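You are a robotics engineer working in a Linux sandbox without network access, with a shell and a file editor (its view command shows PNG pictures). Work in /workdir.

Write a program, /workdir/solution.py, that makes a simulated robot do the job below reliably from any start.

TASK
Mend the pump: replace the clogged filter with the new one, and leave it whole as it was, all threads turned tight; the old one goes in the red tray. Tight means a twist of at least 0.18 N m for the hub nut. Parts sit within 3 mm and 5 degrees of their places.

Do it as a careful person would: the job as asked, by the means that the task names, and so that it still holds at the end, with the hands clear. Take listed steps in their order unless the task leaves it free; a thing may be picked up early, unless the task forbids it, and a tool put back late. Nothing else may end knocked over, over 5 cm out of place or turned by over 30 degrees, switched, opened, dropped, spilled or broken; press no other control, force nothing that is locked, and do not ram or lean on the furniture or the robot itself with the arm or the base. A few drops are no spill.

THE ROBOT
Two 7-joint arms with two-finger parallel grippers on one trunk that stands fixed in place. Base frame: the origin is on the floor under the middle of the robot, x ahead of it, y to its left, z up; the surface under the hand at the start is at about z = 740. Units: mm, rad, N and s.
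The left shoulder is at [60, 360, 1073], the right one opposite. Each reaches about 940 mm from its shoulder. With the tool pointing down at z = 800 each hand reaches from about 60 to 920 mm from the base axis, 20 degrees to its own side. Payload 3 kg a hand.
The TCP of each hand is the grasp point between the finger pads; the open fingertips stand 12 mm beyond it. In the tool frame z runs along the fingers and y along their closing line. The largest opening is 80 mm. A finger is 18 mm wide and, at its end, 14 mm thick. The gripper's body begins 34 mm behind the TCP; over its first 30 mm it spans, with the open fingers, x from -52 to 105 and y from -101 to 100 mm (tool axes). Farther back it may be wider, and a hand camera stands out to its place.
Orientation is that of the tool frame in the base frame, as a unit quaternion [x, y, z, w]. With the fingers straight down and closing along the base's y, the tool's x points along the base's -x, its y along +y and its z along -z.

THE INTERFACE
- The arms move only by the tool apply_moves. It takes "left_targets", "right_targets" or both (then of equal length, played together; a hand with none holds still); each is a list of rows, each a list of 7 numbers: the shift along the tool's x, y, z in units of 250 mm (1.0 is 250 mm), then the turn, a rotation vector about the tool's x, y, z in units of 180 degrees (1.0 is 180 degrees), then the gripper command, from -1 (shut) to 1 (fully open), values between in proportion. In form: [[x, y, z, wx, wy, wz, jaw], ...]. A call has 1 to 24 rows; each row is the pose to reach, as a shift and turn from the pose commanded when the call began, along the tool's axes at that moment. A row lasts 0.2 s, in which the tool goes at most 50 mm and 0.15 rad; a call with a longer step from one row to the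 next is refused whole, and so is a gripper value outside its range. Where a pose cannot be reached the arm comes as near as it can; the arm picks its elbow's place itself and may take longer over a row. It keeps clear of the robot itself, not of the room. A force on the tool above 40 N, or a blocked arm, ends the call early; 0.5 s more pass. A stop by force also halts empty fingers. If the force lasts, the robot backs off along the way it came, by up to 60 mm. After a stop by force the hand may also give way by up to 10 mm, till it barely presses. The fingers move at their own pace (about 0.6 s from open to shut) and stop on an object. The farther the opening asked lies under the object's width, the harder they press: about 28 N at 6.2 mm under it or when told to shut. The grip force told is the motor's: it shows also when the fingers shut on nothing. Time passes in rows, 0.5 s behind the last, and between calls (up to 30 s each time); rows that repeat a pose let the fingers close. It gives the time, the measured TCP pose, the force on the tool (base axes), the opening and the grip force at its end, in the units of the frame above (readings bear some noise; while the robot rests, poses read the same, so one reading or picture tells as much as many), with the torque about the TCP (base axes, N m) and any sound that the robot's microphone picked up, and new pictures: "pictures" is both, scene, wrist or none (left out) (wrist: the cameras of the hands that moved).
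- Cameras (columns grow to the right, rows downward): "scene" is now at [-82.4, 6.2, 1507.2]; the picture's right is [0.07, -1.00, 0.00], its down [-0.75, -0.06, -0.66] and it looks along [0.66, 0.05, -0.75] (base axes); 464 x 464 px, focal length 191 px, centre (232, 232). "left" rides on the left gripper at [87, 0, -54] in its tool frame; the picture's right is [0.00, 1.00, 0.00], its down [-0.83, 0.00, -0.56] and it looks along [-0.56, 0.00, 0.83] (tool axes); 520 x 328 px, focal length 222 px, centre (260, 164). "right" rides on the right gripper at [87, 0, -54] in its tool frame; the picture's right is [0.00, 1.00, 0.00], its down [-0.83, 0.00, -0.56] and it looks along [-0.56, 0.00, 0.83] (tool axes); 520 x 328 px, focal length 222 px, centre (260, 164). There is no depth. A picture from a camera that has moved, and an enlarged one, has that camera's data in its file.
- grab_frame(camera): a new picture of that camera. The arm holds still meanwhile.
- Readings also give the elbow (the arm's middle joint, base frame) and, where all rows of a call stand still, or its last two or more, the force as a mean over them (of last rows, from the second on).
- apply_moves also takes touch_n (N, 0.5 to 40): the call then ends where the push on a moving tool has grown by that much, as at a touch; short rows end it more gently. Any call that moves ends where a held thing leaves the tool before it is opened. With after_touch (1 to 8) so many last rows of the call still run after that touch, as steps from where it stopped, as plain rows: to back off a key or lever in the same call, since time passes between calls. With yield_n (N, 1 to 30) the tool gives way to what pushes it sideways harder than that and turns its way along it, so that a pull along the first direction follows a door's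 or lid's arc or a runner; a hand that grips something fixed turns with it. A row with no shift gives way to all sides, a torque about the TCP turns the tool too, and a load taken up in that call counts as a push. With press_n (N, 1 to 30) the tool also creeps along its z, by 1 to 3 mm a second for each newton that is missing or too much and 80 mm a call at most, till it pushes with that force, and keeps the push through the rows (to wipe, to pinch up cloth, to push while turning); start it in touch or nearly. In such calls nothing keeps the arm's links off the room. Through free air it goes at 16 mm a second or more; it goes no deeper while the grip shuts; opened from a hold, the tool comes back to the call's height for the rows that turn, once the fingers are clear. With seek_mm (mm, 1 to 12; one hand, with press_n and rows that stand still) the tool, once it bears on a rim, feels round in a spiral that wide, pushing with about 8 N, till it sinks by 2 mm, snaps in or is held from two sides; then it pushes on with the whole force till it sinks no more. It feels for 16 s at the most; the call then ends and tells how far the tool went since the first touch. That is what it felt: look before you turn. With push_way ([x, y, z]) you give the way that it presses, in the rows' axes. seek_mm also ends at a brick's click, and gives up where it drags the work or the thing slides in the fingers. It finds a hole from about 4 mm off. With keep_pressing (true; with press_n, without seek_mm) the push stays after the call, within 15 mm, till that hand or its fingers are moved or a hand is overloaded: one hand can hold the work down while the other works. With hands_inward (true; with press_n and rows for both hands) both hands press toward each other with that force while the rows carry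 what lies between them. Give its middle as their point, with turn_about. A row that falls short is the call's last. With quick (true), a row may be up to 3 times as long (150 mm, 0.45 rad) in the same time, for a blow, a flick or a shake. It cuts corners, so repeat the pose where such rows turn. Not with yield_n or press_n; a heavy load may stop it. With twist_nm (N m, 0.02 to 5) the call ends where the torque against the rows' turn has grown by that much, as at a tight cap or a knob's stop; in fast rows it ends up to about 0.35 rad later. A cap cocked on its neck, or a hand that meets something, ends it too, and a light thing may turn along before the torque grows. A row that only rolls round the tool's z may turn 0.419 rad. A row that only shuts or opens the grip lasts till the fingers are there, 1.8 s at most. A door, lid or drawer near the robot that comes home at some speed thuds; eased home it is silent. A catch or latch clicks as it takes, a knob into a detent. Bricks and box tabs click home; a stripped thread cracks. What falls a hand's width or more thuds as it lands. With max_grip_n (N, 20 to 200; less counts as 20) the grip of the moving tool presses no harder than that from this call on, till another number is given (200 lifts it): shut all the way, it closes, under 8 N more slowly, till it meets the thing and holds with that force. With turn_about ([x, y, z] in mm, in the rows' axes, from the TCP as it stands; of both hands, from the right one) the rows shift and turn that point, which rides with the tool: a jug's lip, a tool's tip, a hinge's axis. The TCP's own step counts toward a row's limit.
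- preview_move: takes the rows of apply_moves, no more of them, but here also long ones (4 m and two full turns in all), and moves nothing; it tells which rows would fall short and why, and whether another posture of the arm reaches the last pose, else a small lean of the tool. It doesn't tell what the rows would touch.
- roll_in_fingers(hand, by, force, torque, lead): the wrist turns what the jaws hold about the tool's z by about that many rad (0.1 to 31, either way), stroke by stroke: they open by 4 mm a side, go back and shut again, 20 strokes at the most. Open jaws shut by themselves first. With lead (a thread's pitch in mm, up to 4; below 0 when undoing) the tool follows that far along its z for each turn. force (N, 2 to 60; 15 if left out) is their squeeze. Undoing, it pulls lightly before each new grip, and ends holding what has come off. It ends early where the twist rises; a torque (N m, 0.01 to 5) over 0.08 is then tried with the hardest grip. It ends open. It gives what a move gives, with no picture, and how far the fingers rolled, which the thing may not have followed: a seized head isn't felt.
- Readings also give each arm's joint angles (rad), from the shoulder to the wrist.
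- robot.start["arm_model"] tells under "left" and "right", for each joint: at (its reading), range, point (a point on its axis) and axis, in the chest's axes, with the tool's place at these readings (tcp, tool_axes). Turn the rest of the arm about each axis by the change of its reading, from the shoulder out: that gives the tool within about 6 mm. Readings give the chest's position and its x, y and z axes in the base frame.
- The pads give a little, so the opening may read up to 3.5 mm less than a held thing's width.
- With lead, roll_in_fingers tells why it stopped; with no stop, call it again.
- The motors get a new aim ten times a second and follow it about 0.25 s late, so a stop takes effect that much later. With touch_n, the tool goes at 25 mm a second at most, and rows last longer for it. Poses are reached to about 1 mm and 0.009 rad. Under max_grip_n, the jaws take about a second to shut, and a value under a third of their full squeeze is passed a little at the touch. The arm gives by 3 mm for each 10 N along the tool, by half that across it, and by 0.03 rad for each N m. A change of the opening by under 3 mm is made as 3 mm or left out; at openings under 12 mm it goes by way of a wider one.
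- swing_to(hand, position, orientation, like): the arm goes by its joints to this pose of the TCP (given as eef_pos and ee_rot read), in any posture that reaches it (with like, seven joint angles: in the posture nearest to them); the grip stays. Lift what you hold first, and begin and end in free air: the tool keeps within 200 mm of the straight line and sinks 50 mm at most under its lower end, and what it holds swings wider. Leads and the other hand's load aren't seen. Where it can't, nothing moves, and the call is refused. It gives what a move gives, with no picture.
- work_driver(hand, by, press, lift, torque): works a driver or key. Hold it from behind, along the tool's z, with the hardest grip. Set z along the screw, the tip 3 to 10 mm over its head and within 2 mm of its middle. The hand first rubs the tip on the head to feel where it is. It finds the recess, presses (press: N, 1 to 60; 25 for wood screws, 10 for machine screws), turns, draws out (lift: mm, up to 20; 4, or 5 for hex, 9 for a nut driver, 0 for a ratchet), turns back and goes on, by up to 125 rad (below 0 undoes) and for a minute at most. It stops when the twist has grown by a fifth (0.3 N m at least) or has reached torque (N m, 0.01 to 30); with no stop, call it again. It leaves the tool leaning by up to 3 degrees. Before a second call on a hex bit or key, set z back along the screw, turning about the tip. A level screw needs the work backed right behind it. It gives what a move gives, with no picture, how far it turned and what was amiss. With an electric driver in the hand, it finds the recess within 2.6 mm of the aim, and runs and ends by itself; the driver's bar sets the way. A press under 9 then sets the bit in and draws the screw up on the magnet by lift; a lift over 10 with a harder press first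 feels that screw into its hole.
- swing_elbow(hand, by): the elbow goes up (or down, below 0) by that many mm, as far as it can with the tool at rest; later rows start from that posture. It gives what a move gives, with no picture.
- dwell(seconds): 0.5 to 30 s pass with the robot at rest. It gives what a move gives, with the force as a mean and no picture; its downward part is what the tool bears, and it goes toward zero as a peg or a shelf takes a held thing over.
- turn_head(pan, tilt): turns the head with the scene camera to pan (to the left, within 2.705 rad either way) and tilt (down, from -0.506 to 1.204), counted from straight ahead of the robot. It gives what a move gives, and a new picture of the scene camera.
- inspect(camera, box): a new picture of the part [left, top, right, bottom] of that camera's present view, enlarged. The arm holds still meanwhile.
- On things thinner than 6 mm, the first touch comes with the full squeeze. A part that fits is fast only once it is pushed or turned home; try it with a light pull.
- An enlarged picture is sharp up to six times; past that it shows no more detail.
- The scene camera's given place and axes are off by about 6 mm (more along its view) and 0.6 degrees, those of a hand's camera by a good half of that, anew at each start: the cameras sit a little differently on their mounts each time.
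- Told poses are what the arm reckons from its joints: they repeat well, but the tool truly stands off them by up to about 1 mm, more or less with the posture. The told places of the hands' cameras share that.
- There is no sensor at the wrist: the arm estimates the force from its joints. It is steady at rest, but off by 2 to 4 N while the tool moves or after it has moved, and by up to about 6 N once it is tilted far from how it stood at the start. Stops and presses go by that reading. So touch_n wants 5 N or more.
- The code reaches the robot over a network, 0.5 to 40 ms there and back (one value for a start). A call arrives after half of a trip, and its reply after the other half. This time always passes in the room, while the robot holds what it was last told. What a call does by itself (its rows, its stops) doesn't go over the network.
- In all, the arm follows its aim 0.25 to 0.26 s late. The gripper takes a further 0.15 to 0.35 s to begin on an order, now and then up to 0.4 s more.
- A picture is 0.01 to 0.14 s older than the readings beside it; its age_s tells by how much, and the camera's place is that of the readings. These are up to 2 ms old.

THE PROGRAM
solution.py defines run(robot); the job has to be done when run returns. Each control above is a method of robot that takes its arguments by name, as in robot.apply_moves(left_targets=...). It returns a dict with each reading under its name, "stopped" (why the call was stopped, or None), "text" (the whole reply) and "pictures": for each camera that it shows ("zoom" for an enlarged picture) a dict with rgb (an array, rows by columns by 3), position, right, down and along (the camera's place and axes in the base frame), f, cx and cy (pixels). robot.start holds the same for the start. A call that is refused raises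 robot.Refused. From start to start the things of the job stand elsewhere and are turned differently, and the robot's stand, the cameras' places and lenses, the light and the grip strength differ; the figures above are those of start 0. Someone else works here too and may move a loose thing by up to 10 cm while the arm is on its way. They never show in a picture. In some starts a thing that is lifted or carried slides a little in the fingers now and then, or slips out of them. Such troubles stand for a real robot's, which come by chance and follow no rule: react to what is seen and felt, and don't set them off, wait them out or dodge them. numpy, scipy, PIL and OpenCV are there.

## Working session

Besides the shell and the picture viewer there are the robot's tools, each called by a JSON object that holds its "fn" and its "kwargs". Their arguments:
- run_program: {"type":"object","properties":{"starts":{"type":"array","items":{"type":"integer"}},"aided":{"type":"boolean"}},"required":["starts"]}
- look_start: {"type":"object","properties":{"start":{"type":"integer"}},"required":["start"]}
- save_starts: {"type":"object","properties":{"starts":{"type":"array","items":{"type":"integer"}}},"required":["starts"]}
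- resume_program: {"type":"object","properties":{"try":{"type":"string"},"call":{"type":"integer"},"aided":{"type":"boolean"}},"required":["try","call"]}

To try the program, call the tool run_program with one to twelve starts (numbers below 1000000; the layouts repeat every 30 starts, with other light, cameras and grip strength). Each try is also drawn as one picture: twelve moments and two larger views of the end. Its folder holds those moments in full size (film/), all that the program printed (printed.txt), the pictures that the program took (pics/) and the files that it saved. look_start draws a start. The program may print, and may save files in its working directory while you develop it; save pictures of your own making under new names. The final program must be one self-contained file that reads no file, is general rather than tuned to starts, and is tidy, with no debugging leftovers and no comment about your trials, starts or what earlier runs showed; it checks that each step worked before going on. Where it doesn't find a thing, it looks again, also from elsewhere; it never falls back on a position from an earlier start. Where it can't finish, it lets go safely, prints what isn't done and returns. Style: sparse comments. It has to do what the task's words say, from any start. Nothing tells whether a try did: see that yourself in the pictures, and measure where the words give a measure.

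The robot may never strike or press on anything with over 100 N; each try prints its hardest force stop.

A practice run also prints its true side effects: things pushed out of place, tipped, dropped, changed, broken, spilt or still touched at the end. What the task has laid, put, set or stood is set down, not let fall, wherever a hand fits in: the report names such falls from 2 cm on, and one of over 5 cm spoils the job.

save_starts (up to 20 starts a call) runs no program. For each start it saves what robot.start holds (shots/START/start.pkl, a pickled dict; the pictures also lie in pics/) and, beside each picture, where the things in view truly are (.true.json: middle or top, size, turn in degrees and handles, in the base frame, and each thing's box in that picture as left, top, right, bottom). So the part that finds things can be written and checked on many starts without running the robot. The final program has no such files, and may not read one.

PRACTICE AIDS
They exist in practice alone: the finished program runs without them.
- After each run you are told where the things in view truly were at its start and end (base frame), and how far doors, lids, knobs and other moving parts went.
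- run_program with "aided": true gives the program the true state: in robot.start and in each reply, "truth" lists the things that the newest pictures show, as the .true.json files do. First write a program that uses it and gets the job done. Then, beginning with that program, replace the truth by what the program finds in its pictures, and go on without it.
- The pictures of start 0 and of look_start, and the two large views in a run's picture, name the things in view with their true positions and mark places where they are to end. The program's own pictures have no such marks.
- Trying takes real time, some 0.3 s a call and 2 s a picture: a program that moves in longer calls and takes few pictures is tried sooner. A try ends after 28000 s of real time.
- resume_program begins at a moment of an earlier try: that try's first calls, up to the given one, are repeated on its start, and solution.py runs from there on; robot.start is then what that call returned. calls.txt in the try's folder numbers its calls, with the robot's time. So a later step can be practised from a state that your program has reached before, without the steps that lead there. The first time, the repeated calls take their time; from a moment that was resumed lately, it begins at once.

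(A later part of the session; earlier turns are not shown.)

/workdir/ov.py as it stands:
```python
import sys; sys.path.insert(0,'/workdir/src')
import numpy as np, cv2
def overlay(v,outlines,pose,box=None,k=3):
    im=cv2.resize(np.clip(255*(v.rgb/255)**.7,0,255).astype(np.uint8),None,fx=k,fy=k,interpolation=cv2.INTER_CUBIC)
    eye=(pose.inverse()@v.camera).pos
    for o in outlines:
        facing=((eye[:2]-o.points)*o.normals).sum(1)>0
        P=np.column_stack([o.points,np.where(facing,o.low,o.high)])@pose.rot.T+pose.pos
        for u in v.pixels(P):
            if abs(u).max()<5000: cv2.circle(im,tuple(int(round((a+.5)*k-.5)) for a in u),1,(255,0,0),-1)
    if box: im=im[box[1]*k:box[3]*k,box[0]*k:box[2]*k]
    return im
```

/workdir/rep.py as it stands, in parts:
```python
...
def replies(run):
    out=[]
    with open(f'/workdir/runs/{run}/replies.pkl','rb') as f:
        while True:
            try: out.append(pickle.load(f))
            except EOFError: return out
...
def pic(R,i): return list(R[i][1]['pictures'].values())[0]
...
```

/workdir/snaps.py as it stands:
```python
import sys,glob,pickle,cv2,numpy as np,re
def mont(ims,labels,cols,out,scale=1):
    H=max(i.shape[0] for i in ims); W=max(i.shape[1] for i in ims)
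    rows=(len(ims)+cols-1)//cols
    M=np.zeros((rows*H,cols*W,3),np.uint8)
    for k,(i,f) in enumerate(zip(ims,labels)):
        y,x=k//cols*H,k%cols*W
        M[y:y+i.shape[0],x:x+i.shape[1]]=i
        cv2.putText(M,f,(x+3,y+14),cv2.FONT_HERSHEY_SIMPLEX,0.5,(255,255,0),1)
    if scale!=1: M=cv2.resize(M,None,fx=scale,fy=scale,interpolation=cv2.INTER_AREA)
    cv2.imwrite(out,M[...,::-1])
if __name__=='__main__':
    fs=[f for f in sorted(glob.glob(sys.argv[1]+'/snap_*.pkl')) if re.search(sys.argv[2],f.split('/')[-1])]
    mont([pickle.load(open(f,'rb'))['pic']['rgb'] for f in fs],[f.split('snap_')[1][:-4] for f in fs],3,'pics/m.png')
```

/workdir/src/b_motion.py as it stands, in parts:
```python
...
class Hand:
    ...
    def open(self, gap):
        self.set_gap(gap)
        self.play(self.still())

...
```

View /workdir/runs/044_start63/film.png

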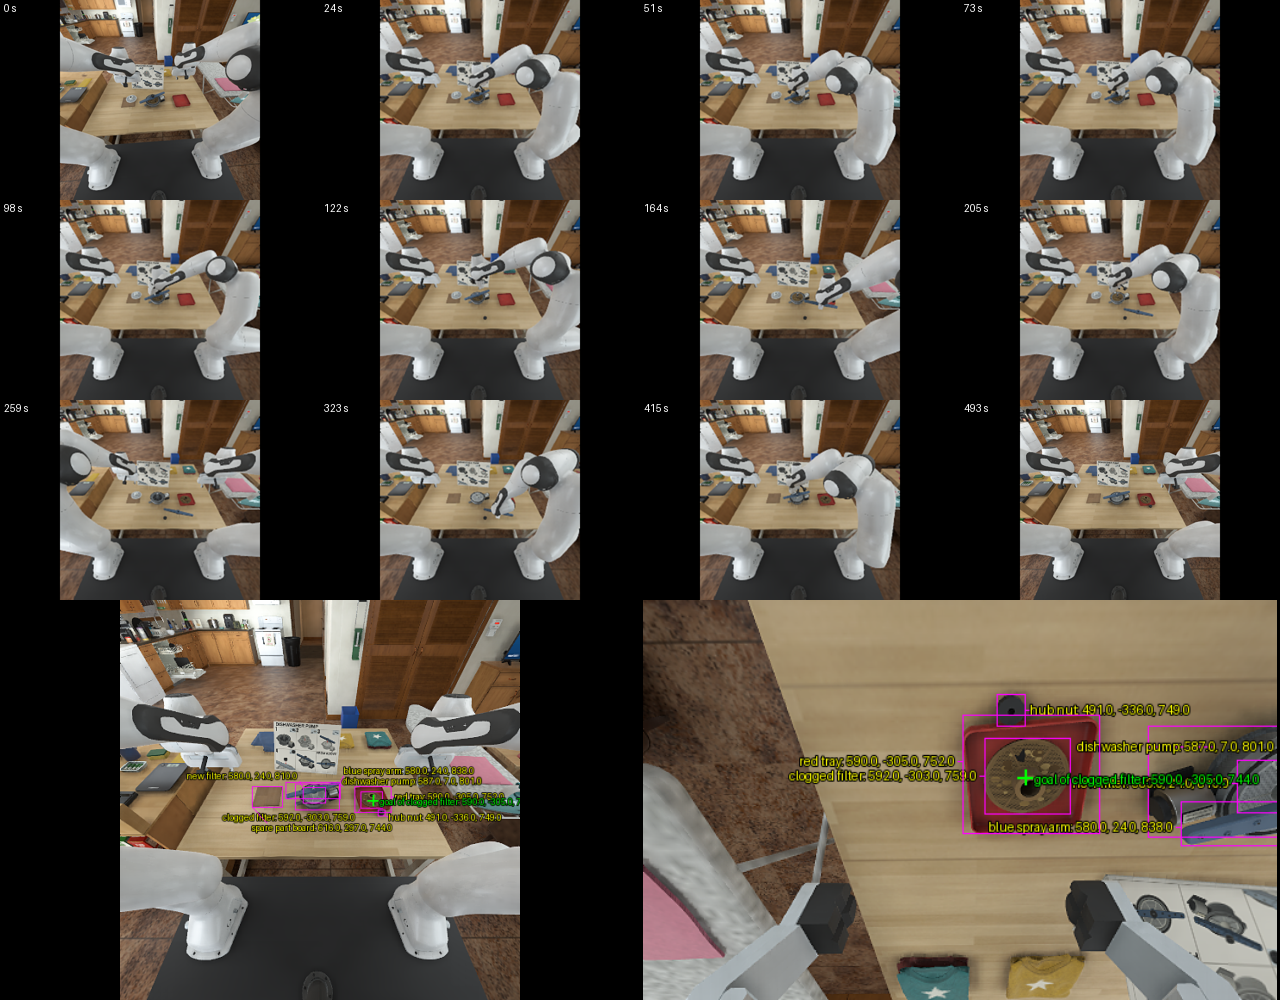

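```bash
cd /workdir; cat src/a_vision.py
```

```text
"""Replace the dishwasher pump's clogged filter. Units: mm, rad, N."""
from contextlib import suppress
from dataclasses import dataclass, field
from functools import partial
from itertools import product

import cv2
import numpy as np
from scipy.ndimage import gaussian_filter1d
from scipy.spatial.transform import Rotation

UP = np.array([0.0, 0.0, 1.0])
DOWN = np.diag([-1.0, 1.0, -1.0])
TABLE = 740.0

# Heights over the pump's gasket.
FILTER_SEAT, COLLAR_TOP, SHOULDER, THREAD_START, STUD_TOP = -7.0, 27.0, 46.0, 53.5, 61.0
GASKET_HEIGHT = 61.0
PITCH = 1.25


def turn(vector):
    return Rotation.from_rotvec(vector).as_matrix()


def rotvec(matrix):
    return Rotation.from_matrix(matrix).as_rotvec()


def wrap(angle, period=2 * np.pi):
    return (angle + period / 2) % period - period / 2


def heading(angle):
    return np.array([np.cos(angle), np.sin(angle), 0.0])


def lean(axis):
    """The shortest turn that takes the vertical to this axis."""
    across = np.cross(UP, axis)
    sine = np.linalg.norm(across)
    return turn(across * np.arctan2(sine, axis[2]) / max(sine, 1e-9))


def at_height(point, z):
    return np.array([point[0], point[1], z], float)


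def flat_distance(a, b):
    return float(np.hypot(a[0] - b[0], a[1] - b[1]))


@dataclass
class Pose:
    pos: np.ndarray
    rot: np.ndarray = field(default_factory=lambda: np.eye(3))

    def __matmul__(self, other):
        return Pose(self.pos + self.rot @ other.pos, self.rot @ other.rot)

    def inverse(self):
        return Pose(-self.rot.T @ self.pos, self.rot.T)

    def nudged(self, change):
        return self @ Pose(change[:3], turn(change[3:]))

    def raised(self, by):
        return Pose(self.pos + by * UP, self.rot)

    def along(self, by):
        return Pose(self.pos + by * self.axis, self.rot)

    def pitched(self, by):
        return Pose(self.pos, self.rot @ turn((0, by, 0)))

    def turned_to(self, yaw):
        return Pose(self.pos, lean(self.axis) @ turn(UP * yaw))

    @property
    def axis(self):
        return self.rot[:, 2]

    @property
    def tilt(self):
        return float(np.arccos(np.clip(self.rot[2, 2], -1, 1)))

    @property
    def yaw(self):
        level = lean(self.axis).T @ self.rot
        return float(np.arctan2(level[1, 0], level[0, 0]))


def upright(pos, yaw=0.0):
    return Pose(np.array(pos, float), turn(UP * yaw))


class View:
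    """A picture; mount is its camera's error in its own axes, and hue the wood's as that camera sees it."""

    def __init__(self, picture, mount=np.zeros(6), hue=None):
        self.rgb = picture["rgb"].astype(np.float32)
        axes = np.array([picture["right"], picture["down"], picture["along"]], float).T
        self.camera = Pose(np.array(picture["position"], float), axes).nudged(mount)
        self.focal = picture["f"]
        self.middle = np.array([picture["cx"], picture["cy"]]) - 0.5
        self.hue = self.table_hue() if hue is None else hue

    def pixels(self, points):
        local = (points - self.camera.pos) @ self.camera.rot
        return local[..., :2] / np.maximum(local[..., 2:], 1e-3) * self.focal + self.middle

    def colours(self, points):
        """The colours seen at a grid of points; NaN outside the picture."""
        pixels = np.clip(self.pixels(points), -9, 9999).astype(np.float32)
        return cv2.remap(self.rgb, pixels, None, cv2.INTER_LINEAR, borderValue=(np.nan,) * 3)

    def table_hue(self):
        """The commonest warm hue on the table."""
        x, y = np.mgrid[300:800:12.0, -500:500:12.0]
        logs = np.log(self.colours(np.stack([x, y, np.full_like(x, TABLE)], -1)) + 4).reshape(-1, 3)
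        hues = (logs - logs.mean(1, keepdims=True))[np.nan_to_num(logs[:, 0] - logs[:, 2]) > 0.16]
        if not len(hues):
            return np.array([0.24, 0.04, -0.28])
        alike = np.linalg.norm(hues[::5, None] - hues, axis=-1) < 0.07
        return hues[alike[alike.sum(1).argmax()]].mean(0)

    def wood(self):
        """The table's log colour in this picture."""
        logs = np.log(self.rgb[::4, ::4].reshape(-1, 3) + 4)
        light = logs.mean(1)
        wooden = np.linalg.norm(logs - light[:, None] - self.hue, axis=1) < 0.08
        return self.hue + np.percentile(light[wooden] if wooden.sum() > 50 else light, 60)


class Plan:
    """A view laid onto a level plane, as log colour against the table's wood."""

    def __init__(self, view, middle, reach, z, step=2.0):
        self.step = step
        ticks = np.arange(-reach, reach + step, step)
        x, y = np.meshgrid(middle[0] + ticks, middle[1] + ticks, indexing="ij")
        self.points = np.stack([x, y, np.full_like(x, z)], -1)
        logs = np.log(view.colours(self.points) + 4)
        self.seen = np.isfinite(logs).all(-1)
        self.tint = np.where(self.seen[..., None], logs - view.wood(), 0).astype(np.float32)

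    def likeness(self, tint, spread):
        """How near the colours are to this one; spread is for brightness and for hue."""
        off = self.tint - np.float32(tint)
        light = off.mean(-1)
        hue = np.linalg.norm(off - light[..., None], axis=-1)
        return np.exp(-0.5 * ((light / spread[0]) ** 2 + (hue / spread[1]) ** 2)) * self.seen

    def bare(self):
        return self.likeness((0, 0, 0), (0.25, 0.09)) > 0.3

    def distances(self, point):
        return np.linalg.norm(self.points[..., :2] - point[:2], axis=-1)

    def stencil(self, reach):
        ticks = np.arange(-np.ceil(reach / self.step), np.ceil(reach / self.step) + 1) * self.step
        return np.meshgrid(ticks, ticks, indexing="ij")

    @staticmethod
    def contrast(image, inside, outside):
        kernel = inside / max(inside.sum(), 1) - outside / max(outside.sum(), 1)
        return cv2.filter2D(image.astype(np.float32), -1, kernel.astype(np.float32),
                            borderType=cv2.BORDER_CONSTANT)

    def round_score(self, image, high, low):
        """How far one ring stands out from another, in most directions."""
        x, y = self.stencil(max(high + low))
        radius = np.hypot(x, y)
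        sector = np.floor(np.arctan2(y, x) / (np.pi / 4)) % 8
        scores = [self.contrast(image, (sector == k) & (radius >= high[0]) & (radius <= high[1]),
                                (sector == k) & (radius >= low[0]) & (radius <= low[1]))
                  for k in range(8)]
        return np.sort(scores, axis=0)[1:6].mean(0)

    def peaks(self, score, least, count):
        score = score.copy()
        found = []
        for _ in range(count):
            cell = np.unravel_index(score.argmax(), score.shape)
            if score[cell] < least:
                break
            found.append(self.points[cell])
            score[self.distances(self.points[cell]) < 30] = -1
        return found


@dataclass
class Outline:
    """A wall's ground plan between two heights; its tone (RGB weights) rises along the normals."""
    points: np.ndarray
    normals: np.ndarray
    low: float
    high: float
    tone: tuple = None


def circle(radius, low, high, tone, count=72):
    normals = np.array([heading(a)[:2] for a in np.arange(count) * 2 * np.pi / count])
    return Outline(normals * radius, normals, low, high, tone)


def blade(tone):
    along = np.arange(28.0, 136.0, 4.0)
    side = np.column_stack([along, 17.3 - 0.0443 * along])
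    signs = [(1, 1), (1, -1), (-1, 1), (-1, -1)]
    return Outline(np.vstack([side * s for s in signs]),
                   np.vstack([np.tile((0.0, s[1]), (len(side), 1)) for s in signs]), 1.4, 12.3, tone)


LIGHTER, DARKER, WARMER = (0.34, 0.33, 0.33), (-0.34, -0.33, -0.33), (0.7, 0.0, -0.7)


@dataclass(frozen=True, eq=False)
class Part:
    """A part's frame lies in the middle of its underside, with z along its bore.

    From afar, it shows as a ring of its tint at the height of its face, beside a ring of another colour.
    It is gripped across its width, with the TCP at the height hold. It looks the same after a turn by period.
    """
    name: str
    outlines: tuple
    tint: tuple
    spread: tuple
    rings: tuple
    face: float
    height: float = 0.0
    width: float = 0.0
    hold: float = 0.0
    period: float = 0.0


PUMP = Part("pump", (circle(78.8, 0, 0, LIGHTER, 120), circle(72.3, 0, 0, DARKER, 120)),
            (), (), ((65, 70.5), (73.5, 78)), 0.0)
NUT = Part("hub nut", (circle(16.1, 3.5, 19, LIGHTER), circle(4.2, 19, 19, LIGHTER, 24)),
           (-1.2, -1.05, -0.77), (0.45, 0.25), ((7, 15), (22, 30)), 11.0, 19.0, 33.0, 14.0)
UPENDED_NUT = (circle(16.1, 0, 15.5, LIGHTER), NUT.outlines[1])
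ARM = Part("spray arm", (blade(WARMER), circle(8.6, 19, 19, LIGHTER, 48), circle(20.9, 0, 19, WARMER, 48)),
           (-0.72, -0.37, 0.09), (0.4, 0.2), ((11, 19), (1, 7)), 19.0, 19.0, 42.0, 14.0, np.pi)
NEW = Part("new filter", (circle(61.3, 1, 4, (0, 0, -1), 96), circle(13.6, 31, 31, LIGHTER, 48)),
           (-0.1, 0.1, 0.45), (0.4, 0.2), ((34, 58), (66, 75)), 3.0, 31.0, 41.0, 28.0, np.pi / 3)
OLD = Part("clogged filter", (circle(61.3, 1, 4, None, 96), circle(13.6, 31, 31, LIGHTER, 48)),
           (-0.6, -0.68, -0.78), (0.35, 0.15), ((34, 58), (66, 75)), 3.0, 31.0, 41.0, 28.0)


def trace(view, outline, pose, window):
    """Looks across an outline for its edge. Gives rows of: ray (3), point (2), normal (2), height."""
    eye = (pose.inverse() @ view.camera).pos
    facing = ((eye[:2] - outline.points) * outline.normals).sum(1) > 0
    heights = np.where(facing, outline.low, outline.high)
    pixel = np.linalg.norm(eye) / view.focal
    step = pixel / 4
    half = int(window / step) + 6
    base = np.column_stack([outline.points, heights]) @ pose.rot.T + pose.pos
    across = outline.normals @ pose.rot[:, :2].T * step
    colours = view.colours(base[:, None] + across[:, None] * np.arange(-half, half + 1)[:, None])
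    seen = np.isfinite(colours).all((1, 2))
    slopes = gaussian_filter1d(np.nan_to_num(colours), 2.5, axis=1, order=1, mode="nearest") * 4
    slopes = slopes @ outline.tone if outline.tone else np.linalg.norm(slopes, axis=-1) / 1.7
    peak = (slopes * (1 - 0.5 * np.linspace(-1, 1, 2 * half + 1) ** 2))[:, 2:-2].argmax(1) + 2
    rows = np.arange(len(peak))
    peak += np.sign(slopes[rows, peak + 1] - slopes[rows, peak - 1]).astype(int) * (
        np.maximum(slopes[rows, peak + 1], slopes[rows, peak - 1]) > slopes[rows, peak])
    before, top, after = (slopes[rows, peak + k] for k in (-1, 0, 1))
    shift = np.clip(0.5 * (after - before) / np.maximum(2 * top - before - after, 1e-6), -1, 1)
    rays = (base + across * (peak + shift - half)[:, None] - view.camera.pos) @ view.camera.rot
    marks = np.column_stack([rays, outline.points, outline.normals, heights])
    return marks[seen & (top > 3.5)], int(seen.sum())


def misfit(marks, camera, pose):
    eye = pose.inverse() @ camera
    rays = marks[:, :3] @ eye.rot.T
    hits = eye.pos[:2] + rays[:, :2] * ((marks[:, 7] - eye.pos[2]) / rays[:, 2])[:, None]
    return ((hits - marks[:, 3:5]) * marks[:, 5:7]).sum(1)


def fit(views, outlines, guess, play, mount_play=(0,) * 6, windows=(6, 4, 2.5, 1.5), sightings=None):
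    """Fits a pose, and the camera's mount if that has play, to the edges in the views.

    The edges are first sought at each view's own sighting, if there are any.
    Gives the pose, the mount's change and, for each outline, the share of it that was found.
    """
    scale = np.array([*play, *mount_play], float)
    free = np.flatnonzero(scale)
    cameras = [view.camera for view in views]
    state = np.zeros(12)

    def misfits(at):
        pose = guess.nudged(at[:6] * scale[:6])
        eyes = [camera.nudged(at[6:] * scale[6:]) for camera in cameras]
        return [misfit(marks, eyes[i], pose) for i, marks, _ in traced]

    for window in windows:
        for view, camera in zip(views, cameras):
            view.camera = camera.nudged(state[6:] * scale[6:])
        poses = sightings or [guess.nudged(state[:6] * scale[:6])] * len(views)
        traced = [(i, *trace(view, outline, poses[i], 2.5 if sightings else window))
                  for outline in outlines for i, view in enumerate(views)]
        sightings = None
        for softness in (window / 2, window / 4, window / 4, window / 5):
            errors = np.concatenate(misfits(state))
            slopes = np.column_stack([(np.concatenate(misfits(state + 1e-3 * np.eye(12)[k])) - errors) / 1e-3
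                                      for k in free])
            weighted = slopes.T / (1 + (errors / softness) ** 2) ** 2
            state[free] -= np.linalg.solve(weighted @ slopes + np.eye(len(free)), weighted @ errors + state[free])
    for view, camera in zip(views, cameras):
        view.camera = camera
    tolerance = max(0.7, 0.9 * np.linalg.norm(cameras[0].pos - guess.pos) / views[0].focal)
    near = np.reshape([(abs(e) < tolerance).sum() for e in misfits(state)], (len(outlines), -1)).sum(1)
    seen = np.reshape([count for _, _, count in traced], (len(outlines), -1)).sum(1)
    return guess.nudged(state[:6] * scale[:6]), state[6:] * scale[6:], near / np.maximum(seen, 20)


def with_ribs(view, pose):
    """The filter's pose with its x along a rib; the ribs are warmer than its bluish plate."""
    eye = (pose.inverse() @ view.camera).pos
    angles = np.arctan2(eye[1], eye[0]) + np.radians(np.arange(-90, 90, 0.5))
    spokes = np.array([heading(a) for a in angles])
    points = spokes[:, None] * np.arange(30.0, 53.0, 0.5)[:, None] + 3.5 * UP
    warmth = np.nan_to_num(view.colours(points @ pose.rot.T + pose.pos)).mean(1) @ WARMER
    lines = (gaussian_filter1d(warmth, 3) - gaussian_filter1d(warmth, 12)).reshape(3, -1).mean(0)
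    return pose.nudged(np.array([0, 0, 0, 0, 0, wrap(angles[lines.argmax()], np.pi / 3)]))


def blue(tint):
    """Tells the spray arm's colour from grey."""
    return tint[..., 2] - tint[..., 0] > 0.64


def with_blades(view, pose):
    """The spray arm's pose with its x along the blades."""
    angles = np.radians(np.arange(180.0))
    spokes = np.array([heading(a) for a in angles])
    points = spokes[:, None] * np.r_[-130:-40:3.0, 40:130:3.0][:, None] + 10 * UP
    logs = np.log(view.colours(points @ pose.rot.T + pose.pos) + 4) - view.wood()
    seen = np.isfinite(logs).all(-1)
    score = gaussian_filter1d(blue(np.nan_to_num(logs)).sum(1) / np.maximum(seen.sum(1), 10), 4, mode="wrap")
    return pose.nudged(np.array([0, 0, 0, 0, 0, wrap(angles[score.argmax()], np.pi)]))


def spot(view, part, middle, reach, foot, count=4):
    """Rough poses of things that look like the part, with its underside at this height."""
    plan = Plan(view, middle, reach + 80, foot + part.face)
    image = plan.likeness(part.tint, part.spread) if part.tint else plan.tint.mean(-1)
    score = np.where(plan.distances(middle) < reach, plan.round_score(image, *part.rings), -1)
    return [upright(at_height(point, foot)) for point in plan.peaks(score, 0.15, count)]


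def recognise(view, part, guess, loose=False, least=0.5):
    """The part's exact pose near the guess, or None; a loose part may lie aslant and at another height."""
    if part is ARM:
        guess = with_blades(view, guess)
    play = (8, 8, 6 * loose, 0.15 * loose, 0.15 * loose, 0.1 * (part is ARM))
    pose, _, shares = fit([view], part.outlines, guess, play, windows=(8, 6, 4, 2.5, 1.5))
    if shares[:2].min() < least:
        return None
    return with_ribs(view, pose) if part is NEW else pose


def sight_pump(view, middle, reach):
    """The pump's pose as an uncalibrated camera sees it, or None."""
    guesses = [guess for foot in TABLE + GASKET_HEIGHT + np.arange(-24, 25, 6)
               for guess in spot(view, PUMP, middle, reach, foot, 1)]
    fits = [fit([view], PUMP.outlines, guess, (8, 8, 6, 0.01, 0.01, 0)) for guess in guesses]
    pose, _, shares = max(fits, key=lambda entry: entry[2].min(), default=(None, None, [0]))
    return pose if min(shares) > 0.45 else None


def measure_pump(views, near):
    """The pump's pose and the error of the camera's mount, from views on several sides; or None."""
    seen = [(view, sight_pump(view, near, 45)) for view in views]
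    seen = [pair for pair in seen if pair[1]]
    if len(seen) < 4:
        return None
    views, sightings = zip(*seen)
    pump, change, shares = fit(views, PUMP.outlines, upright(at_height(near, TABLE + GASKET_HEIGHT)),
                               (10, 10, 0.7, 0, 0, 0), (3, 3, 6, 0.007, 0.007, 0.007), (30, 4, 2.5, 1.5), sightings)
    note("measure", len(seen), pump.pos, change * [1, 1, 1, 100, 100, 100], shares)
    return (pump, change) if shares.min() > 0.55 else None


def on_spindle(view, part, guess):
    """The pose of a part whose bore is round the spindle, or None."""
    if part is ARM:
        guess = with_blades(view, guess)
    outlines = part.outlines[:1] + part.outlines[2:]
    pose, _, shares = fit([view], outlines, guess, (0.3, 0.3, 6, 0.02, 0.02, 0.1 * (part is ARM)))
    note("spindle", part.name, pose.pos, shares)
    if shares[0] < 0.4:
        return None
    return with_ribs(view, pose) if part is NEW else pose


def in_fingers(view, part, tool, held):
    """The part's pose in the tool, or None; small changes are within the error of the fit."""
    play = (3, 1.5, 3, 0.02, 0.1, 0.05 * (part is ARM))
    slides = [(0, 0, 0)] + [(x, z, pitch) for x in (0, -5, 5) for z in (0, -6) for pitch in (0, -0.2, 0.2, -0.45, 0.45)]
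    fits = []
    for x, z, pitch in slides:
        guess = tool @ Pose(np.array([x, 0, z], float), turn((0, pitch, 0))) @ held
        if part is ARM:
            guess = with_blades(view, guess)
        pose, _, shares = fit([view], part.outlines, guess, play, windows=(5, 3, 2, 1.2))
        fits.append((min(shares[0] / 0.5, shares[1] / 0.7), pose))
        if fits[0][0] > 1:
            break
    quality, pose = max(fits, key=lambda entry: entry[0])
    if quality < 0.7:
        return None
    seen = tool.inverse() @ (with_ribs(view, pose) if part is NEW else pose)
    change = held.inverse() @ seen
    same = np.hypot(*change.pos[:2]) < 1.2 and abs(change.pos[2]) < 1.8 and max(change.tilt, abs(change.yaw)) < 0.03
    return held if same else seen


def dark_grey(tint):
    return (tint.mean(-1) < -0.55) & (tint[..., 2] - tint[..., 0] > 0.25)


def dark_lumps(view, near, reach, z):
    """The middles, at this height, of the dark grey patches near a point that are about as large as the nut."""
    plan = Plan(view, near, reach + 45, z, 1.0)
    _, _, stats, centres = cv2.connectedComponentsWithStats(np.uint8(dark_grey(plan.tint)))
    middles = [plan.points[0, 0] + (row, column, 0)
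               for (column, row), area in zip(centres[1:], stats[1:, cv2.CC_STAT_AREA]) if 450 < area < 2100]
    return [middle for middle in middles if flat_distance(middle, near) < reach]


def nut_on_filter(view, pump):
    """The place of a nut that lies on the filter or the rim, whichever way up, as an upright pose; or None."""
    plan = Plan(view, pump.pos, 90, pump.pos[2] + 9, 1.0)
    tint = cv2.GaussianBlur(plan.tint, (0, 0), 1.0)
    beside_blades = abs((plan.points - pump.pos) @ pump.rot[:, 1]) > 18
    dark = dark_grey(tint) & ~blue(tint) & beside_blades & (plan.distances(pump.pos) < 88)
    dark = cv2.morphologyEx(np.uint8(dark), cv2.MORPH_OPEN, cv2.getStructuringElement(cv2.MORPH_ELLIPSE, (15, 15)))
    _, labels, stats, _ = cv2.connectedComponentsWithStats(dark)
    areas = stats[1:, cv2.CC_STAT_AREA]
    note("on filter", areas)
    if areas.max(initial=0) < 450:
        return None
    return upright(at_height(plan.points[labels == 1 + areas.argmax()].mean(0), pump.pos[2] + FILTER_SEAT + 4))


def lie_of_nut(view, near):
    """The pose of a nut that stands near this point on either face, or lies with a face to the camera; or None."""
    eye = view.camera.pos - near
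    level = [heading(np.arctan2(eye[1], eye[0]) + aside) for aside in (-0.6, -0.3, 0, 0.3, 0.6)]
    fits = []
    for size, axes in ((NUT.height, [UP]), (NUT.width, level)):
        for middle, axis in product(dark_lumps(view, near, 25, TABLE + size / 2), axes):
            guess = Pose(middle, lean(axis)).along(-NUT.height / 2)
            for outlines, flip in ((NUT.outlines, upright((0, 0, 0))), (UPENDED_NUT, Pose(NUT.height * UP, DOWN))):
                pose, _, shares = fit([view], outlines, guess, (3, 3, 3, 0.1, 0.1, 0))
                fits.append((shares.min(), pose @ flip))
    quality, pose = max(fits, key=lambda entry: entry[0], default=(0, None))
    note("lie", round(quality, 2), pose and pose.pos, pose and round(np.degrees(pose.tilt)), np.sort([entry[0] for entry in fits])[::-1][:6])
    return pose if quality > 0.62 else None


def blue_bar(view, middle, reach):
    """The pose of a long patch with the spray arm's colour, and the patch's points in that frame; or Nones."""
    plan = Plan(view, middle, reach + 150, TABLE + ARM.width / 2, 1.0)
    _, labels, stats, _ = cv2.connectedComponentsWithStats(np.uint8(blue(plan.tint)))
    for label in 1 + np.flatnonzero(stats[1:, cv2.CC_STAT_AREA] > 1200):
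        points = plan.points[labels == label]
        x, y, *through = cv2.fitLine(np.float32(points[:, :2]), cv2.DIST_WELSCH, 8, 0.01, 0.001).ravel()
        bar = upright(at_height(through, points[0, 2]), np.arctan2(y, x))
        points = (points - bar.pos) @ bar.rot
        length, width, _ = np.ptp(points, axis=0)
        if flat_distance(bar.pos, middle) < reach and 150 < length < 380 and width < 70:
            return bar, points
    return None, None


def arm_on_edge(view, near):
    """The pose of a spray arm that stands on its edge under the camera, or None. The hub juts out of its top."""
    bar, points = blue_bar(view, near, 80)
    if bar is None or np.percentile(abs(points[:, 1]), 75) > 7.5:
        return None
    side = np.sign((points[:, 1] ** 5).sum())
    hub = points[np.argsort(-side * points[:, 1])[:100]]
    note("edge", bar.pos, np.percentile(abs(points[:, 1]), 75), np.sort(points[:, 1])[[50, -50]], np.median(hub, axis=0))
    return bar.nudged(np.array([np.median(hub[:, 0]), -7 * side, 0, -side * np.pi / 2, 0, 0]))


def spot_tray(view, middle, reach):
    """The middle of the red tray, or None; a part of it may be hidden."""
    plan = Plan(view, middle, reach + 130, TABLE + 22, 3.0)
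    red = plan.tint[..., 0] - plan.tint[..., 1] > 0.45
    image = red.astype(float) - plan.bare()
    x, y = plan.stencil(145)
    scores = []
    for angle in np.radians(np.arange(0, 90, 5)):
        out = np.maximum(abs(x * np.cos(angle) + y * np.sin(angle)), abs(y * np.cos(angle) - x * np.sin(angle)))
        scores.append(plan.contrast(image, (out > 62) & (out < 85), (out > 85) & (out < 105)))
    score = np.where(plan.distances(middle) < reach, np.max(scores, axis=0), -1)
    found = plan.peaks(score, 0.7, 1)
    return at_height(found[0], TABLE) if found else None


def off_pump(points, pump):
    """How far points lie, seen from above, from the pump, whose motor and blades run along its x."""
    x, y, _ = np.moveaxis(abs((points - pump.pos) @ pump.rot), -1, 0)
    return np.minimum(np.hypot(x, y) - 85, np.hypot(np.maximum(x - 125, 0), y) - 30)


def bare_place(view, pump, shoulder, length, margin, taken, inset=0):
    """The best pose on bare table for a thing of this length, with about this margin round it; or None.

    The inset keeps it that much farther from the robot.
    """
    plan = Plan(view, pump.pos, 600, TABLE, 4.0)
    bare = cv2.morphologyEx(plan.bare().astype(np.uint8), cv2.MORPH_CLOSE, np.ones((2, 2), np.uint8))
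    away, reach = off_pump(plan.points, pump), plan.distances(shoulder)
    bare[away < 0] = 0
    for point in taken:
        bare[plan.distances(point) < 30] = 0
    room = cv2.distanceTransform(bare, cv2.DIST_L2, 5) * plan.step
    ahead, side = plan.points[..., 0], plan.points[..., 1] * np.sign(shoulder[1])
    allowed = (reach > 310 + inset) & (reach < 740) & (ahead > 190 + inset) & (ahead < pump.pos[0])
    allowed &= (side > -180) & (side < 490)
    cost = 0.08 * away + 0.8 * np.maximum(370 + inset - reach, 0) + 0.1 * np.maximum(-side, 0)

    def least_along(image, span, yaw):
        x, y = plan.stencil(span / 2)
        line = (abs(y * np.cos(yaw) - x * np.sin(yaw)) < plan.step) & (np.hypot(x, y) <= span / 2)
        return cv2.erode(image, line.astype(np.uint8))

    options = []
    for yaw in np.radians(np.arange(0, 180, 15)):
        for_part = least_along(room, length, yaw)
        for_gripper = least_along(away, 130, yaw + np.pi / 2) - 45
        score = np.minimum(for_part, margin) + 0.5 * np.minimum(for_gripper, 110) - cost
        score[~allowed | (for_part < 0.58 * margin) | (for_gripper < 15)] = -np.inf
        cell = np.unravel_index(score.argmax(), score.shape)
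        options.append((score[cell], yaw, cell))
    score, yaw, cell = max(options)
    return upright(plan.points[cell], yaw) if np.isfinite(score) else None
```

```bash
cd /workdir; cat dev.py; cat rep.py; grep -c "load None" runs/0[34]*/log.txt | grep -v ":0"; grep -h "# load.*False" runs/0[34]*/log.txt | sed 's/array//g; s/  */ /g' | head -50
```

```text
import sys,time,pickle,os,traceback,numpy as np
np.set_printoptions(precision=2,suppress=True,linewidth=200)
LOG=[None]
def note(*a):
    if LOG[0]: print('  #',*a,file=LOG[0],flush=True)
SHORT={'hub nut':'N','blue spray arm':'A','new filter':'F','clogged filter':'O','dishwasher pump':'P','red tray':'T','spare part board':'B','pump leaflet':'L'}
class Proxy:
    def __init__(s,robot,replay=None,upto=0,calls=1200,wall=3000,drop=None,salt=0):
        s.r=robot; s.Refused=robot.Refused; s.n=0; s.t0=time.time(); s.calls=calls; s.wall=wall; s.upto=upto; s.truth={}
        LOG[0]=open('log.txt','w'); s.out=open('replies.pkl','wb')
        s.old=open(f'/workdir/runs/{replay}/replies.pkl','rb') if replay else None
        s.start=pickle.load(s.old)[1] if replay else robot.start
        s.drop=drop or {}; s.rng=np.random.default_rng(int(sum(p['rgb'].sum() for k,p in s.start.get('pictures',{}).items() if k=='scene'))+salt); s.frames=[]; s.left=None
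        pickle.dump(('start',s.start),s.out); s.hand='right'; s.changes(s.start)
    def changes(s,r):
        o=[]
        for t in r.get('truth') or []:
            if t['name'] not in SHORT: continue
            v=f"{SHORT[t['name']]}{[int(c) for c in t['centre']]} y{t.get('yaw',0):.0f} t{t.get('tilt',0)} f{t['foot_top_z'][0]:.0f}".replace(', ',',')
            if s.truth.get(t['name'])!=v: s.truth[t['name']]=v; o.append(v)
        if o: print('  TRUE',' '.join(o),file=LOG[0],flush=True)
    def inject(s,kw):
        f=sys._getframe()
        while f and f.f_code.co_name!='deliver': f=f.f_back
        if not f or f.f_locals.get('_')!=0: return False
        part=f.f_locals['part']; key=[k for k in kw if k.endswith('targets')][0]; rows=kw[key]
        if not any(f is g for g in s.frames):
            s.frames.append(f); s.left=int(s.rng.integers(3,62)) if s.rng.random()<s.drop.get(part.name,0) else None
        if s.left is None or rows[0][6]!=-1: return False
        if s.left>=len(rows): s.left-=len(rows); return False
        k=s.left; s.left=None
        rows=(rows+[rows[-1]]*4)[:min(k+4,24)]
        kw[key]=rows[:k]+[r[:6]+[(part.width+9)/40-1] for r in rows[k:]]
        note('DROP',part.name); return True
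    def __getattr__(s,name):
        def f(**kw):
            s.n+=1
            if s.n>s.calls or time.time()-s.t0>s.wall: raise RuntimeError('budget')
            if s.n<=s.upto:
                nm,r=pickle.load(s.old); assert nm==name,(s.n,nm,name)
            else:
                hit=name=='apply_moves' and s.drop and s.inject(kw)
                r=getattr(s.r,name)(**kw)
                if hit: r=dict(r,stopped='the held thing left the tool (injected)')
            pickle.dump((name,r),s.out); s.out.flush()
            if 'left_targets' in kw or kw.get('camera')=='left' or kw.get('hand')=='left': s.hand='left'
            elif 'right_targets' in kw or kw.get('camera')=='right' or kw.get('hand')=='right': s.hand='right'
            h=s.hand; st=[x.name for x in traceback.extract_stack()[:-1] if x.filename.endswith('solution.py') and x.name not in('run','call','play','<lambda>','<genexpr>','deliver','move','job_run')]
            rows=kw.get(h+'_targets'); opt={k:v for k,v in kw.items() if not k.endswith('targets') and k!='camera'}
            ex=[f'{k}={v}' for k,v in r.items() if not k.startswith(('left_','right_','chest','head','text','pictures','truth','time_s','stopped','left joints','right joints','stops so far'))]
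            if name in('grab_frame','inspect'): print(s.n,name,kw.get('camera'),'>'.join(st[-3:]),file=LOG[0],flush=True)
            else: print(s.n,r.get('time_s'),'>'.join(st[-3:]),h[0],len(rows) if rows else name,opt or '',r.get(h+'_eef_pos'),'q3,7',r[h+'_joint angles'][2],r[h+'_joint angles'][6],'F',r.get(h+'_contact_force'),'Tz',r[h+'_wrist_torque'][2],'g',r.get(h+'_finger_gap'),(r.get('stopped') or '')[:60],*[e[:200] for e in ex],file=LOG[0],flush=True)
            s.changes(r)
            return r
        return f
import pickle,sys,numpy as np
def replies(run):
    out=[]
    with open(f'/workdir/runs/{run}/replies.pkl','rb') as f:
        while True:
            try: out.append(pickle.load(f))
            except EOFError: return out
sys.path.insert(0,'/workdir/src')
import a_vision
a_vision.note=lambda *a: None
from a_vision import *
from ov import overlay
from snaps import mont
np.set_printoptions(precision=2,suppress=True,linewidth=170)
def pic(R,i): return list(R[i][1]['pictures'].values())[0]
def view(R,i,m=np.zeros(6)):
    cam=list(R[i][1]['pictures'])[0]; cam='scene' if cam=='zoom' else cam
    return View(pic(R,i),np.array(m,float)*[1,1,1,.01,.01,.01],View(R[0][1]['pictures'][cam]).hue)
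def tool(R,i,h): r=R[i][1]; return Pose(np.array(r[h+'_eef_pos'],float),Rotation.from_quat(r[h+'_ee_rot']).as_matrix()@DOWN)
runs/033_start35/log.txt:1
runs/037_start56/log.txt:1
runs/039_start44/log.txt:3
runs/039_start45/log.txt:4
runs/039_start55/log.txt:1
runs/039_start56/log.txt:3
runs/041_start43/log.txt:3
runs/041_start45/log.txt:5
runs/041_start53/log.txt:2
runs/041_start55/log.txt:3
runs/041_start59/log.txt:1
runs/042_start32/log.txt:1
runs/042_start40/log.txt:1
runs/042_start43/log.txt:1
runs/042_start57/log.txt:4
runs/044_start61/log.txt:1
runs/044_start63/log.txt:6
runs/044_start69/log.txt:1
runs/044_start72/log.txt:1
 # load (([ 7.56, -0.25, -14.65]), ([ 45.59, -11.39, -143.47]), False)
 # load (([ -0.15, -0.36, -34.93]), ([ 0.1 , -0.79, -3.26]), False)
 # load (([ -1.2 , -0.35, -14.71]), ([ 0.15, -0.69, -0. ]), False)
 # load (([ 74.27, -0.73, -21.75]), ([-0.14, 3.25, -0.5 ]), False)
 # load (([ -0.66, 0.17, -26.76]), ([ -0.58, 1.84, -50.82]), False)
 # load (([ -1.2 , 0.41, -28.76]), ([-0.29, -0.61, 75.2 ]), False)
 # load (([ -1.2 , -0.35, -14.71]), ([ 0.15, -0.69, -0. ]), False)
 # load (([ -1.37, 0.02, -36.86]), ([ 0.01, -0.64, -4.06]), False)
 # load (([ 1.55, 0.35, -13.87]), ([-0.07, -0.05, -0. ]), False)
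 # load (([ 0.19, 0.27, -34.91]), ([ -0.6 , -0.9 , -19.88]), False)
 # load (([ -0.53, 0.85, -28.32]), ([-0.34, -0.5 , 36.04]), False)
 # load (([ 1.24, 0.37, -15.62]), ([-0.15, 0.27, -0.22]), False)
 # load (([ -0.09, -0.26, -36.46]), ([-0.32, -0.67, 8.11]), False)
 # load (([ -0.31, 0.05, -25.2 ]), ([-1.21, -5.86, 11.05]), False)
 # load (([ -0.85, 1.3 , -27.96]), ([ 0.04, -0.43, 40.06]), False)
 # load (([ 0.26, 0.33, -14.62]), ([ 0.02, -0.12, 3.42]), False)
 # load (([ 0.59, 1.01, -40.91]), ([ 1.39, -3.14, 20.05]), False)
 # load (([ -0.47, 0.71, -35.87]), ([ 0. , -1.2, 13.5]), False)
 # load (([ 1.36, 0.42, -14.43]), ([0.09, 0.24, 0.37]), False)
 # load (([ -0.39, 0.5 , -18.75]), ([-0.26, 0.05, -2.28]), False)
 # load (([ 0.72, -0.69, -22.77]), ([-0.43, 0.86, -2.67]), False)
 # load (([ -0.52, -0.61, -35.53]), ([ 0.16, -0.16, -1.68]), False)
 # load (([ -0.29, 0.14, -35.68]), ([ 1.34, -0.71, -127.53]), False)
 # load (([ -1.15, 0.03, -35.58]), ([ 0.01, -0.79, 22.97]), False)
 # load (([ -0.68, -0.57, -33.27]), ([ -0.2 , 0.75, -46.52]), False)
 # load (([ 6.35, 0.34, -22.67]), ([ 45.71, -26.07, -113.29]), False)
 # load (([ 3.76, 0.37, -25.33]), ([ 19.07, -11.14, -118.68]), False)
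 # load (([ -1.08, 0.21, -14.12]), ([ 0.03, 0.77, -12.82]), False)
 # load (([ 1.84, 0.67, -15.07]), ([0.02, 0.07, 0.16]), False)
 # load (([ -6.42, 0.53, -22.72]), ([ -16.73, 11.23, -119.16]), False)
 # load (([ -6.83, 0.84, -22.74]), ([ -16.71, 10.65, -119.13]), False)
 # load (([ 4.52, 0.16, -24.42]), ([ 18.59, -11.04, -119.03]), False)
 # load (([ 0.11, 0.46, -20.93]), ([ -0.28, -0.21, -42.11]), False)
 # load (([ 3.86, 0.11, -22.8 ]), ([ 4.45, -17.42, -29.66]), False)
 # load (([ 5.65, -0.61, -23.8 ]), ([ 0.06, -20.75, -0.08]), False)
 # load (([ -0.26, -0.72, -21.27]), ([ 4.45, -11.67, -59.96]), False)
 # load (([ 4.6 , -0.2 , -22.79]), ([ 4.92, -17.49, -29.42]), False)
 # load (([ 0.77, -0.29, -24.35]), ([ 9.41, -16.28, -59.5 ]), False)
 # load (([ 6.31, -0.18, -22.91]), ([ 4.52, -17.02, -30.01]), False)
 # load (([ 1.08, -0.11, -15.25]), ([ 0.54, -0.17, 177.82]), False)
 # load (([ -0.29, -0.18, -14.97]), ([-0.06, -0.27, 2.25]), False)
 # load (([ -0.04, 0.02, -35.91]), ([ 0.24, -0.89, -4.02]), False)
 # load (([ -5.5 , 0.53, -26.95]), ([ 6.86, 21.51, 29.28]), False)
 # load (([ -0.78, 0.14, -13.97]), ([ 0.1 , 0.62, 176.16]), False)
 # load (([ 0.46, -0.1 , -35.86]), ([ 0.25, 1.54, 13.23]), False)
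 # load (([ -0.51, 1.08, -28.05]), ([ 0.03, -0.11, 46.67]), False)
 # load (([ -3.9 , -0.98, -16.7 ]), ([ -4.55, 17.07, -30.02]), False)
 # load (([ -8.05, -0.94, -15.38]), ([ -4.41, 16.81, -29.66]), False)
 # load (([ -0.89, -1.03, -14.15]), ([ 0.58, -0.31, 179.81]), False)
 # load (([ 0.35, -1.77, -30.48]), ([ 0.04, -0.64, -49.18]), False)
```

```bash
cd /workdir; cat > ln.py <<'E'
import glob,re,sys
for f in sorted(glob.glob(f'runs/{sys.argv[1]}/log.txt')):
    L=open(f).read().splitlines(); last={}; hand=None; part=None; how=None
    for l in L:
        if l.startswith('  TRUE'):
            for m in re.finditer(r'([NAFO])(\[[^\]]*\]) y(-?\d+) t(\d+) f(\d+)',l): last[m[1]]=(m[2],m[4],m[5])
        elif l.startswith('  # grip'):
            part={'hub':'N','spr':'A','new':'F','clo':'O'}[l.split()[2][:3]]; how='grip'
        elif l.startswith('  # CLEAR'):
            part={'hub':'N','spr':'A','new':'F','clo':'O'}[l.split()[2][:3]]; how='clear'
        elif l.startswith('  # pull'): part='N'; how='pull'
        elif l.startswith('  # load None'):
            print(f.split('/')[1],n,who,part,how,hand,last.get(part))
        elif l[:1].isdigit():
            m=re.search(r'(\[[-\d., ]+\]) q3',l)
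            if m: hand=m[1]
            n=l.split()[0]; who=l.split()[3] if 'grab' in l else ''
E
python3 ln.py '0[2-4]*'
```

```text
033_start35 104 park>set_down>look A clear [474.6, -524.0, 791.7] ('[442,-404,787]', '1', '776')
037_start56 237 park>set_down>look N grip [335.4, -23.7, 801.0] ('[337,-23,792]', '160', '775')
039_start44 79 park>set_down>look N clear [382.0, -208.3, 801.6] ('[372,-218,795]', '89', '773')
039_start44 252 park>set_down>look N clear [410.7, -385.6, 795.2] ('[412,-385,794]', '90', '773')
039_start44 450 park>set_down>look N clear [381.8, -208.4, 801.0] ('[380,-210,793]', '90', '772')
039_start45 169 park>set_down>look N clear [270.9, -78.7, 801.2] ('[271,-79,793]', '90', '771')
039_start45 230 park>set_down>look N clear [266.9, -55.1, 800.7] ('[266,-58,793]', '90', '771')
039_start45 327 discard>set_down>look O grip [499.0, -354.5, 813.5] ('[498,-355,804]', '1', '787')
039_start45 421 park>set_down>look N clear [271.9, 0.9, 801.7] ('[273,6,793]', '90', '771')
039_start55 400 park>set_down>look N clear [365.2, 23.2, 794.7] ('[363,19,794]', '91', '772')
039_start56 80 park>set_down>look N clear [511.5, -227.1, 793.0] ('[510,-227,795]', '90', '774')
039_start56 174 park>set_down>look N clear [510.7, -226.9, 794.8] ('[511,-228,790]', '180', '780')
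039_start56 261 park>set_down>look N clear [511.2, -225.8, 801.2] ('[506,-230,794]', '89', '772')
041_start43 80 park>set_down>look N clear [305.6, -22.6, 802.1] ('[305,-23,793]', '90', '771')
041_start43 141 park>set_down>look N clear [306.0, -23.0, 801.6] ('[304,-28,793]', '89', '772')
041_start43 210 park>set_down>look N clear [362.5, -155.7, 794.3] ('[365,-152,790]', '180', '781')
041_start45 93 park>set_down>look N clear [263.9, 2.5, 800.9] ('[263,-2,793]', '90', '772')
041_start45 170 park>set_down>look N clear [262.8, 1.2, 801.0] ('[260,-4,793]', '90', '771')
041_start45 335 park>set_down>look N clear [387.2, -232.7, 800.6] ('[389,-233,793]', '90', '772')
041_start45 441 discard>set_down>look O grip [495.7, -353.1, 816.1] ('[496,-353,807]', '0', '791')
041_start45 615 park>set_down>look N clear [262.7, -55.7, 793.8] ('[264,-56,793]', '90', '772')
041_start53 187 park>set_down>look N clear [463.0, -14.3, 794.2] ('[461,-17,790]', '180', '781')
041_start53 513 park>set_down>look N clear [464.9, 18.5, 803.7] ('[467,22,793]', '90', '771')
041_start55 188 park>set_down>look N clear [385.3, -144.8, 800.3] ('[388,-140,793]', '90', '772')
041_start55 425 park>set_down>look N clear [580.8, -284.4, 801.0] ('[582,-284,793]', '90', '771')
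041_start55 507 park>set_down>look N clear [581.2, -283.4, 801.4] ('[581,-285,793]', '90', '771')
041_start59 86 park>set_down>look N clear [293.2, -77.2, 801.1] ('[295,-74,795]', '90', '773')
042_start32 207 park>set_down>look N clear [468.1, -187.1, 794.7] ('[465,-190,794]', '91', '772')
042_start40 174 park>set_down>look N clear [322.6, 177.3, 797.2] ('[321,182,791]', '5', '780')
042_start43 271 park>set_down>look N clear [325.6, 103.5, 802.0] ('[325,104,789]', '171', '776')
042_start57 128 park>set_down>look N clear [367.4, 20.5, 804.0] ('[364,11,784]', '69', '760')
042_start57 211 park>set_down>look N clear [367.9, 26.1, 794.1] ('[368,25,796]', '90', '774')
042_start57 276 park>set_down>look N clear [368.6, 25.6, 800.1] ('[369,27,787]', '174', '775')
042_start57 500 park>set_down>look N clear [370.5, 28.6, 801.5] ('[370,27,793]', '90', '771')
044_start61 131 discard>set_down>look O grip [537.7, -350.0, 822.9] ('[538,-350,815]', '0', '799')
044_start63 265 fit_nut>thread_on>look N grip [579.6, 18.6, 892.1] ('[577,14,873]', '27', '855')
044_start63 267 fit_nut>thread_on>look N grip [583.3, 24.0, 894.0] ('[579,18,876]', '41', '854')
044_start63 274 fit_nut>thread_on>look N grip [581.2, 23.4, 893.4] ('[577,17,876]', '41', '854')
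044_start63 281 fit_nut>thread_on>look N grip [580.1, 26.5, 893.2] ('[576,20,876]', '40', '854')
044_start63 293 park>set_down>look N grip [431.4, -283.2, 791.5] ('[424,-287,772]', '38', '751')
044_start63 301 park>set_down>look N grip [331.8, 140.0, 792.3] ('[330,132,773]', '38', '752')
044_start69 258 park>set_down>look A clear [418.1, -388.0, 793.1] ('[415,-263,771]', '8', '740')
044_start72 143 discard>set_down>look O grip [619.2, -303.4, 813.3] ('[617,-304,809]', '1', '792')
```

```bash
cd /workdir; python3 - <<'E'
from rep import *
R=replies('044_start63')
for i in (260,262,263,264):
    r=R[i][1]; print(i,R[i][0],r['text'][:900].replace('\n',' | ')); print([ (t['name'],t['centre'],t.get('tilt')) for t in r.get('truth') or [] if t['name']=='hub nut'])
from PIL import Image
ims=[pic(R,i)['rgb'] for i in (261,265,267,274)]
Image.fromarray(np.vstack([np.hstack(ims[:2]),np.hstack(ims[2:])])).save('t.png')
E
```

```text
260 apply_moves time_s: 388.2 | left_eef_pos: [479.6, 400.5, 1040.7] | left_ee_rot: [0.0, 1.0, 0.001, -0.001] | left_contact_force: [-1.7, -0.7, -1.4] | left_mean force: [-1.32, -0.85, -1.36] | left_wrist_torque: [-0.05, -0.13, -0.02] | left_finger_gap: 79.6 | left_grip_force: 0.1 | left_joint angles: [0.019, -0.346, -0.11, 2.52, -0.047, 0.967, -0.059] | left_elbow: [30.2, 370.1, 1398.1] | right_eef_pos: [490.4, -83.7, 754.4] | right_ee_rot: [-0.421, 0.907, -0.002, -0.009] | right_contact_force: [-0.7, 0.9, 0.7] | right_mean force: [-0.62, 0.7, 0.71] | right_wrist_torque: [-0.04, 0.06, 0.1] | right_finger_gap: 29.9 | right_grip_force: 45.3 | right_joint angles: [0.86, 0.553, -0.237, 2.286, 0.361, 0.356, -0.555] | right_elbow: [228.0, -195.1, 1299.9] | right joints allow a turn about the tool's z of: [3.142, -4.014] | chest position: [0.1, 0.0, 1073.0]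 | chest axes: [[1.0, 0.0, 0.0], [0.0, 1.0, 0.0], [0.0, 0.0, 1.0]] | head pan, tilt: [0.0, 0.848]
[('hub nut', [491.0, -83.0, 750.0], 0)]
262 apply_moves time_s: 389.6 | left_eef_pos: [479.6, 400.5, 1040.7] | left_ee_rot: [0.0, 1.0, 0.001, -0.001] | left_contact_force: [-1.7, -0.5, -1.3] | left_wrist_torque: [-0.08, -0.13, -0.04] | left_finger_gap: 79.6 | left_grip_force: 0.1 | left_joint angles: [0.019, -0.346, -0.11, 2.52, -0.047, 0.967, -0.059] | left_elbow: [30.2, 370.1, 1398.1] | right_eef_pos: [490.3, -83.4, 774.1] | right_ee_rot: [-0.421, 0.907, -0.002, -0.009] | right_contact_force: [-0.9, 0.4, -0.5] | right_wrist_torque: [-0.2, 0.09, 0.05] | right_finger_gap: 29.2 | right_grip_force: 44.8 | right_joint angles: [0.88, 0.501, -0.265, 2.304, 0.333, 0.391, -0.534] | right_elbow: [217.9, -202.9, 1312.1] | right joints allow a turn about the tool's z of: [3.142, -4.014] | chest position: [0.1, 0.0, 1073.0] | chest axes: [[1.0, 0.0, 0.0], [0.0, 1.0, 0.0], [0.0, 0.0, 1.0]] | head pan, tilt: [0.0, 0.848]
[('hub nut', [491.0, -83.0, 754.0], 0)]
263 apply_moves time_s: 391.0 | left_eef_pos: [479.7, 400.3, 1040.7] | left_ee_rot: [0.0, 1.0, 0.001, -0.001] | left_contact_force: [-2.0, -0.6, -0.9] | left_wrist_torque: [-0.1, -0.16, -0.07] | left_finger_gap: 79.6 | left_grip_force: 0.1 | left_joint angles: [0.019, -0.346, -0.11, 2.52, -0.047, 0.967, -0.059] | left_elbow: [30.2, 370.1, 1398.1] | right_eef_pos: [490.1, -83.7, 891.9] | right_ee_rot: [-0.421, 0.907, -0.002, -0.009] | right_contact_force: [-0.1, 0.4, -1.2] | right_wrist_torque: [-0.08, 0.09, 0.04] | right_finger_gap: 29.2 | right_grip_force: 44.8 | right_joint angles: [0.965, 0.202, -0.386, 2.344, 0.124, 0.634, -0.386] | right_elbow: [163.9, -264.0, 1367.0] | right joints allow a turn about the tool's z of: [2.967,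 -3.316] | chest position: [0.1, 0.0, 1073.0] | chest axes: [[1.0, -0.0001, 0.0], [0.0001, 1.0, 0.0], [0.0, 0.0, 1.0]] | head pan, tilt: [0.0, 0.848]
[('hub nut', [491.0, -83.0, 872.0], 0)]
264 apply_moves time_s: 392.6 | left_eef_pos: [479.3, 400.6, 1040.9] | left_ee_rot: [0.0, 1.0, 0.001, 0.0] | left_contact_force: [-0.8, -0.1, -0.8] | left_wrist_torque: [-0.2, -0.1, -0.02] | left_finger_gap: 79.6 | left_grip_force: 0.1 | left_joint angles: [0.017, -0.346, -0.11, 2.52, -0.047, 0.967, -0.059] | left_elbow: [30.2, 370.1, 1398.1] | right_eef_pos: [579.6, 18.6, 892.1] | right_ee_rot: [-0.451, 0.893, -0.004, -0.005] | right_contact_force: [-8.3, -5.6, 7.0] | right_wrist_torque: [-0.36, 0.18, 0.19] | right_finger_gap: 29.2 | right_grip_force: 45.3 | right_joint angles: [0.934, 0.532, -0.332, 1.834, 0.218, 0.822, -0.442] | right_elbow: [216.9, -193.0, 1306.0] | right joints allow a turn about the tool's z of: [2.967, -3.84] | chest position: [-0.2, -0.1, 1073.0] | chest axes: [[1.0, 0.0001, 0.0003], [-0.0001, 1.0, 0.0002], [-0.0003, -0.0002, 1.0]] | head pan, tilt: [0.0, 0.848]
[('hub nut', [577.0, 14.0, 873.0], 27)]
```

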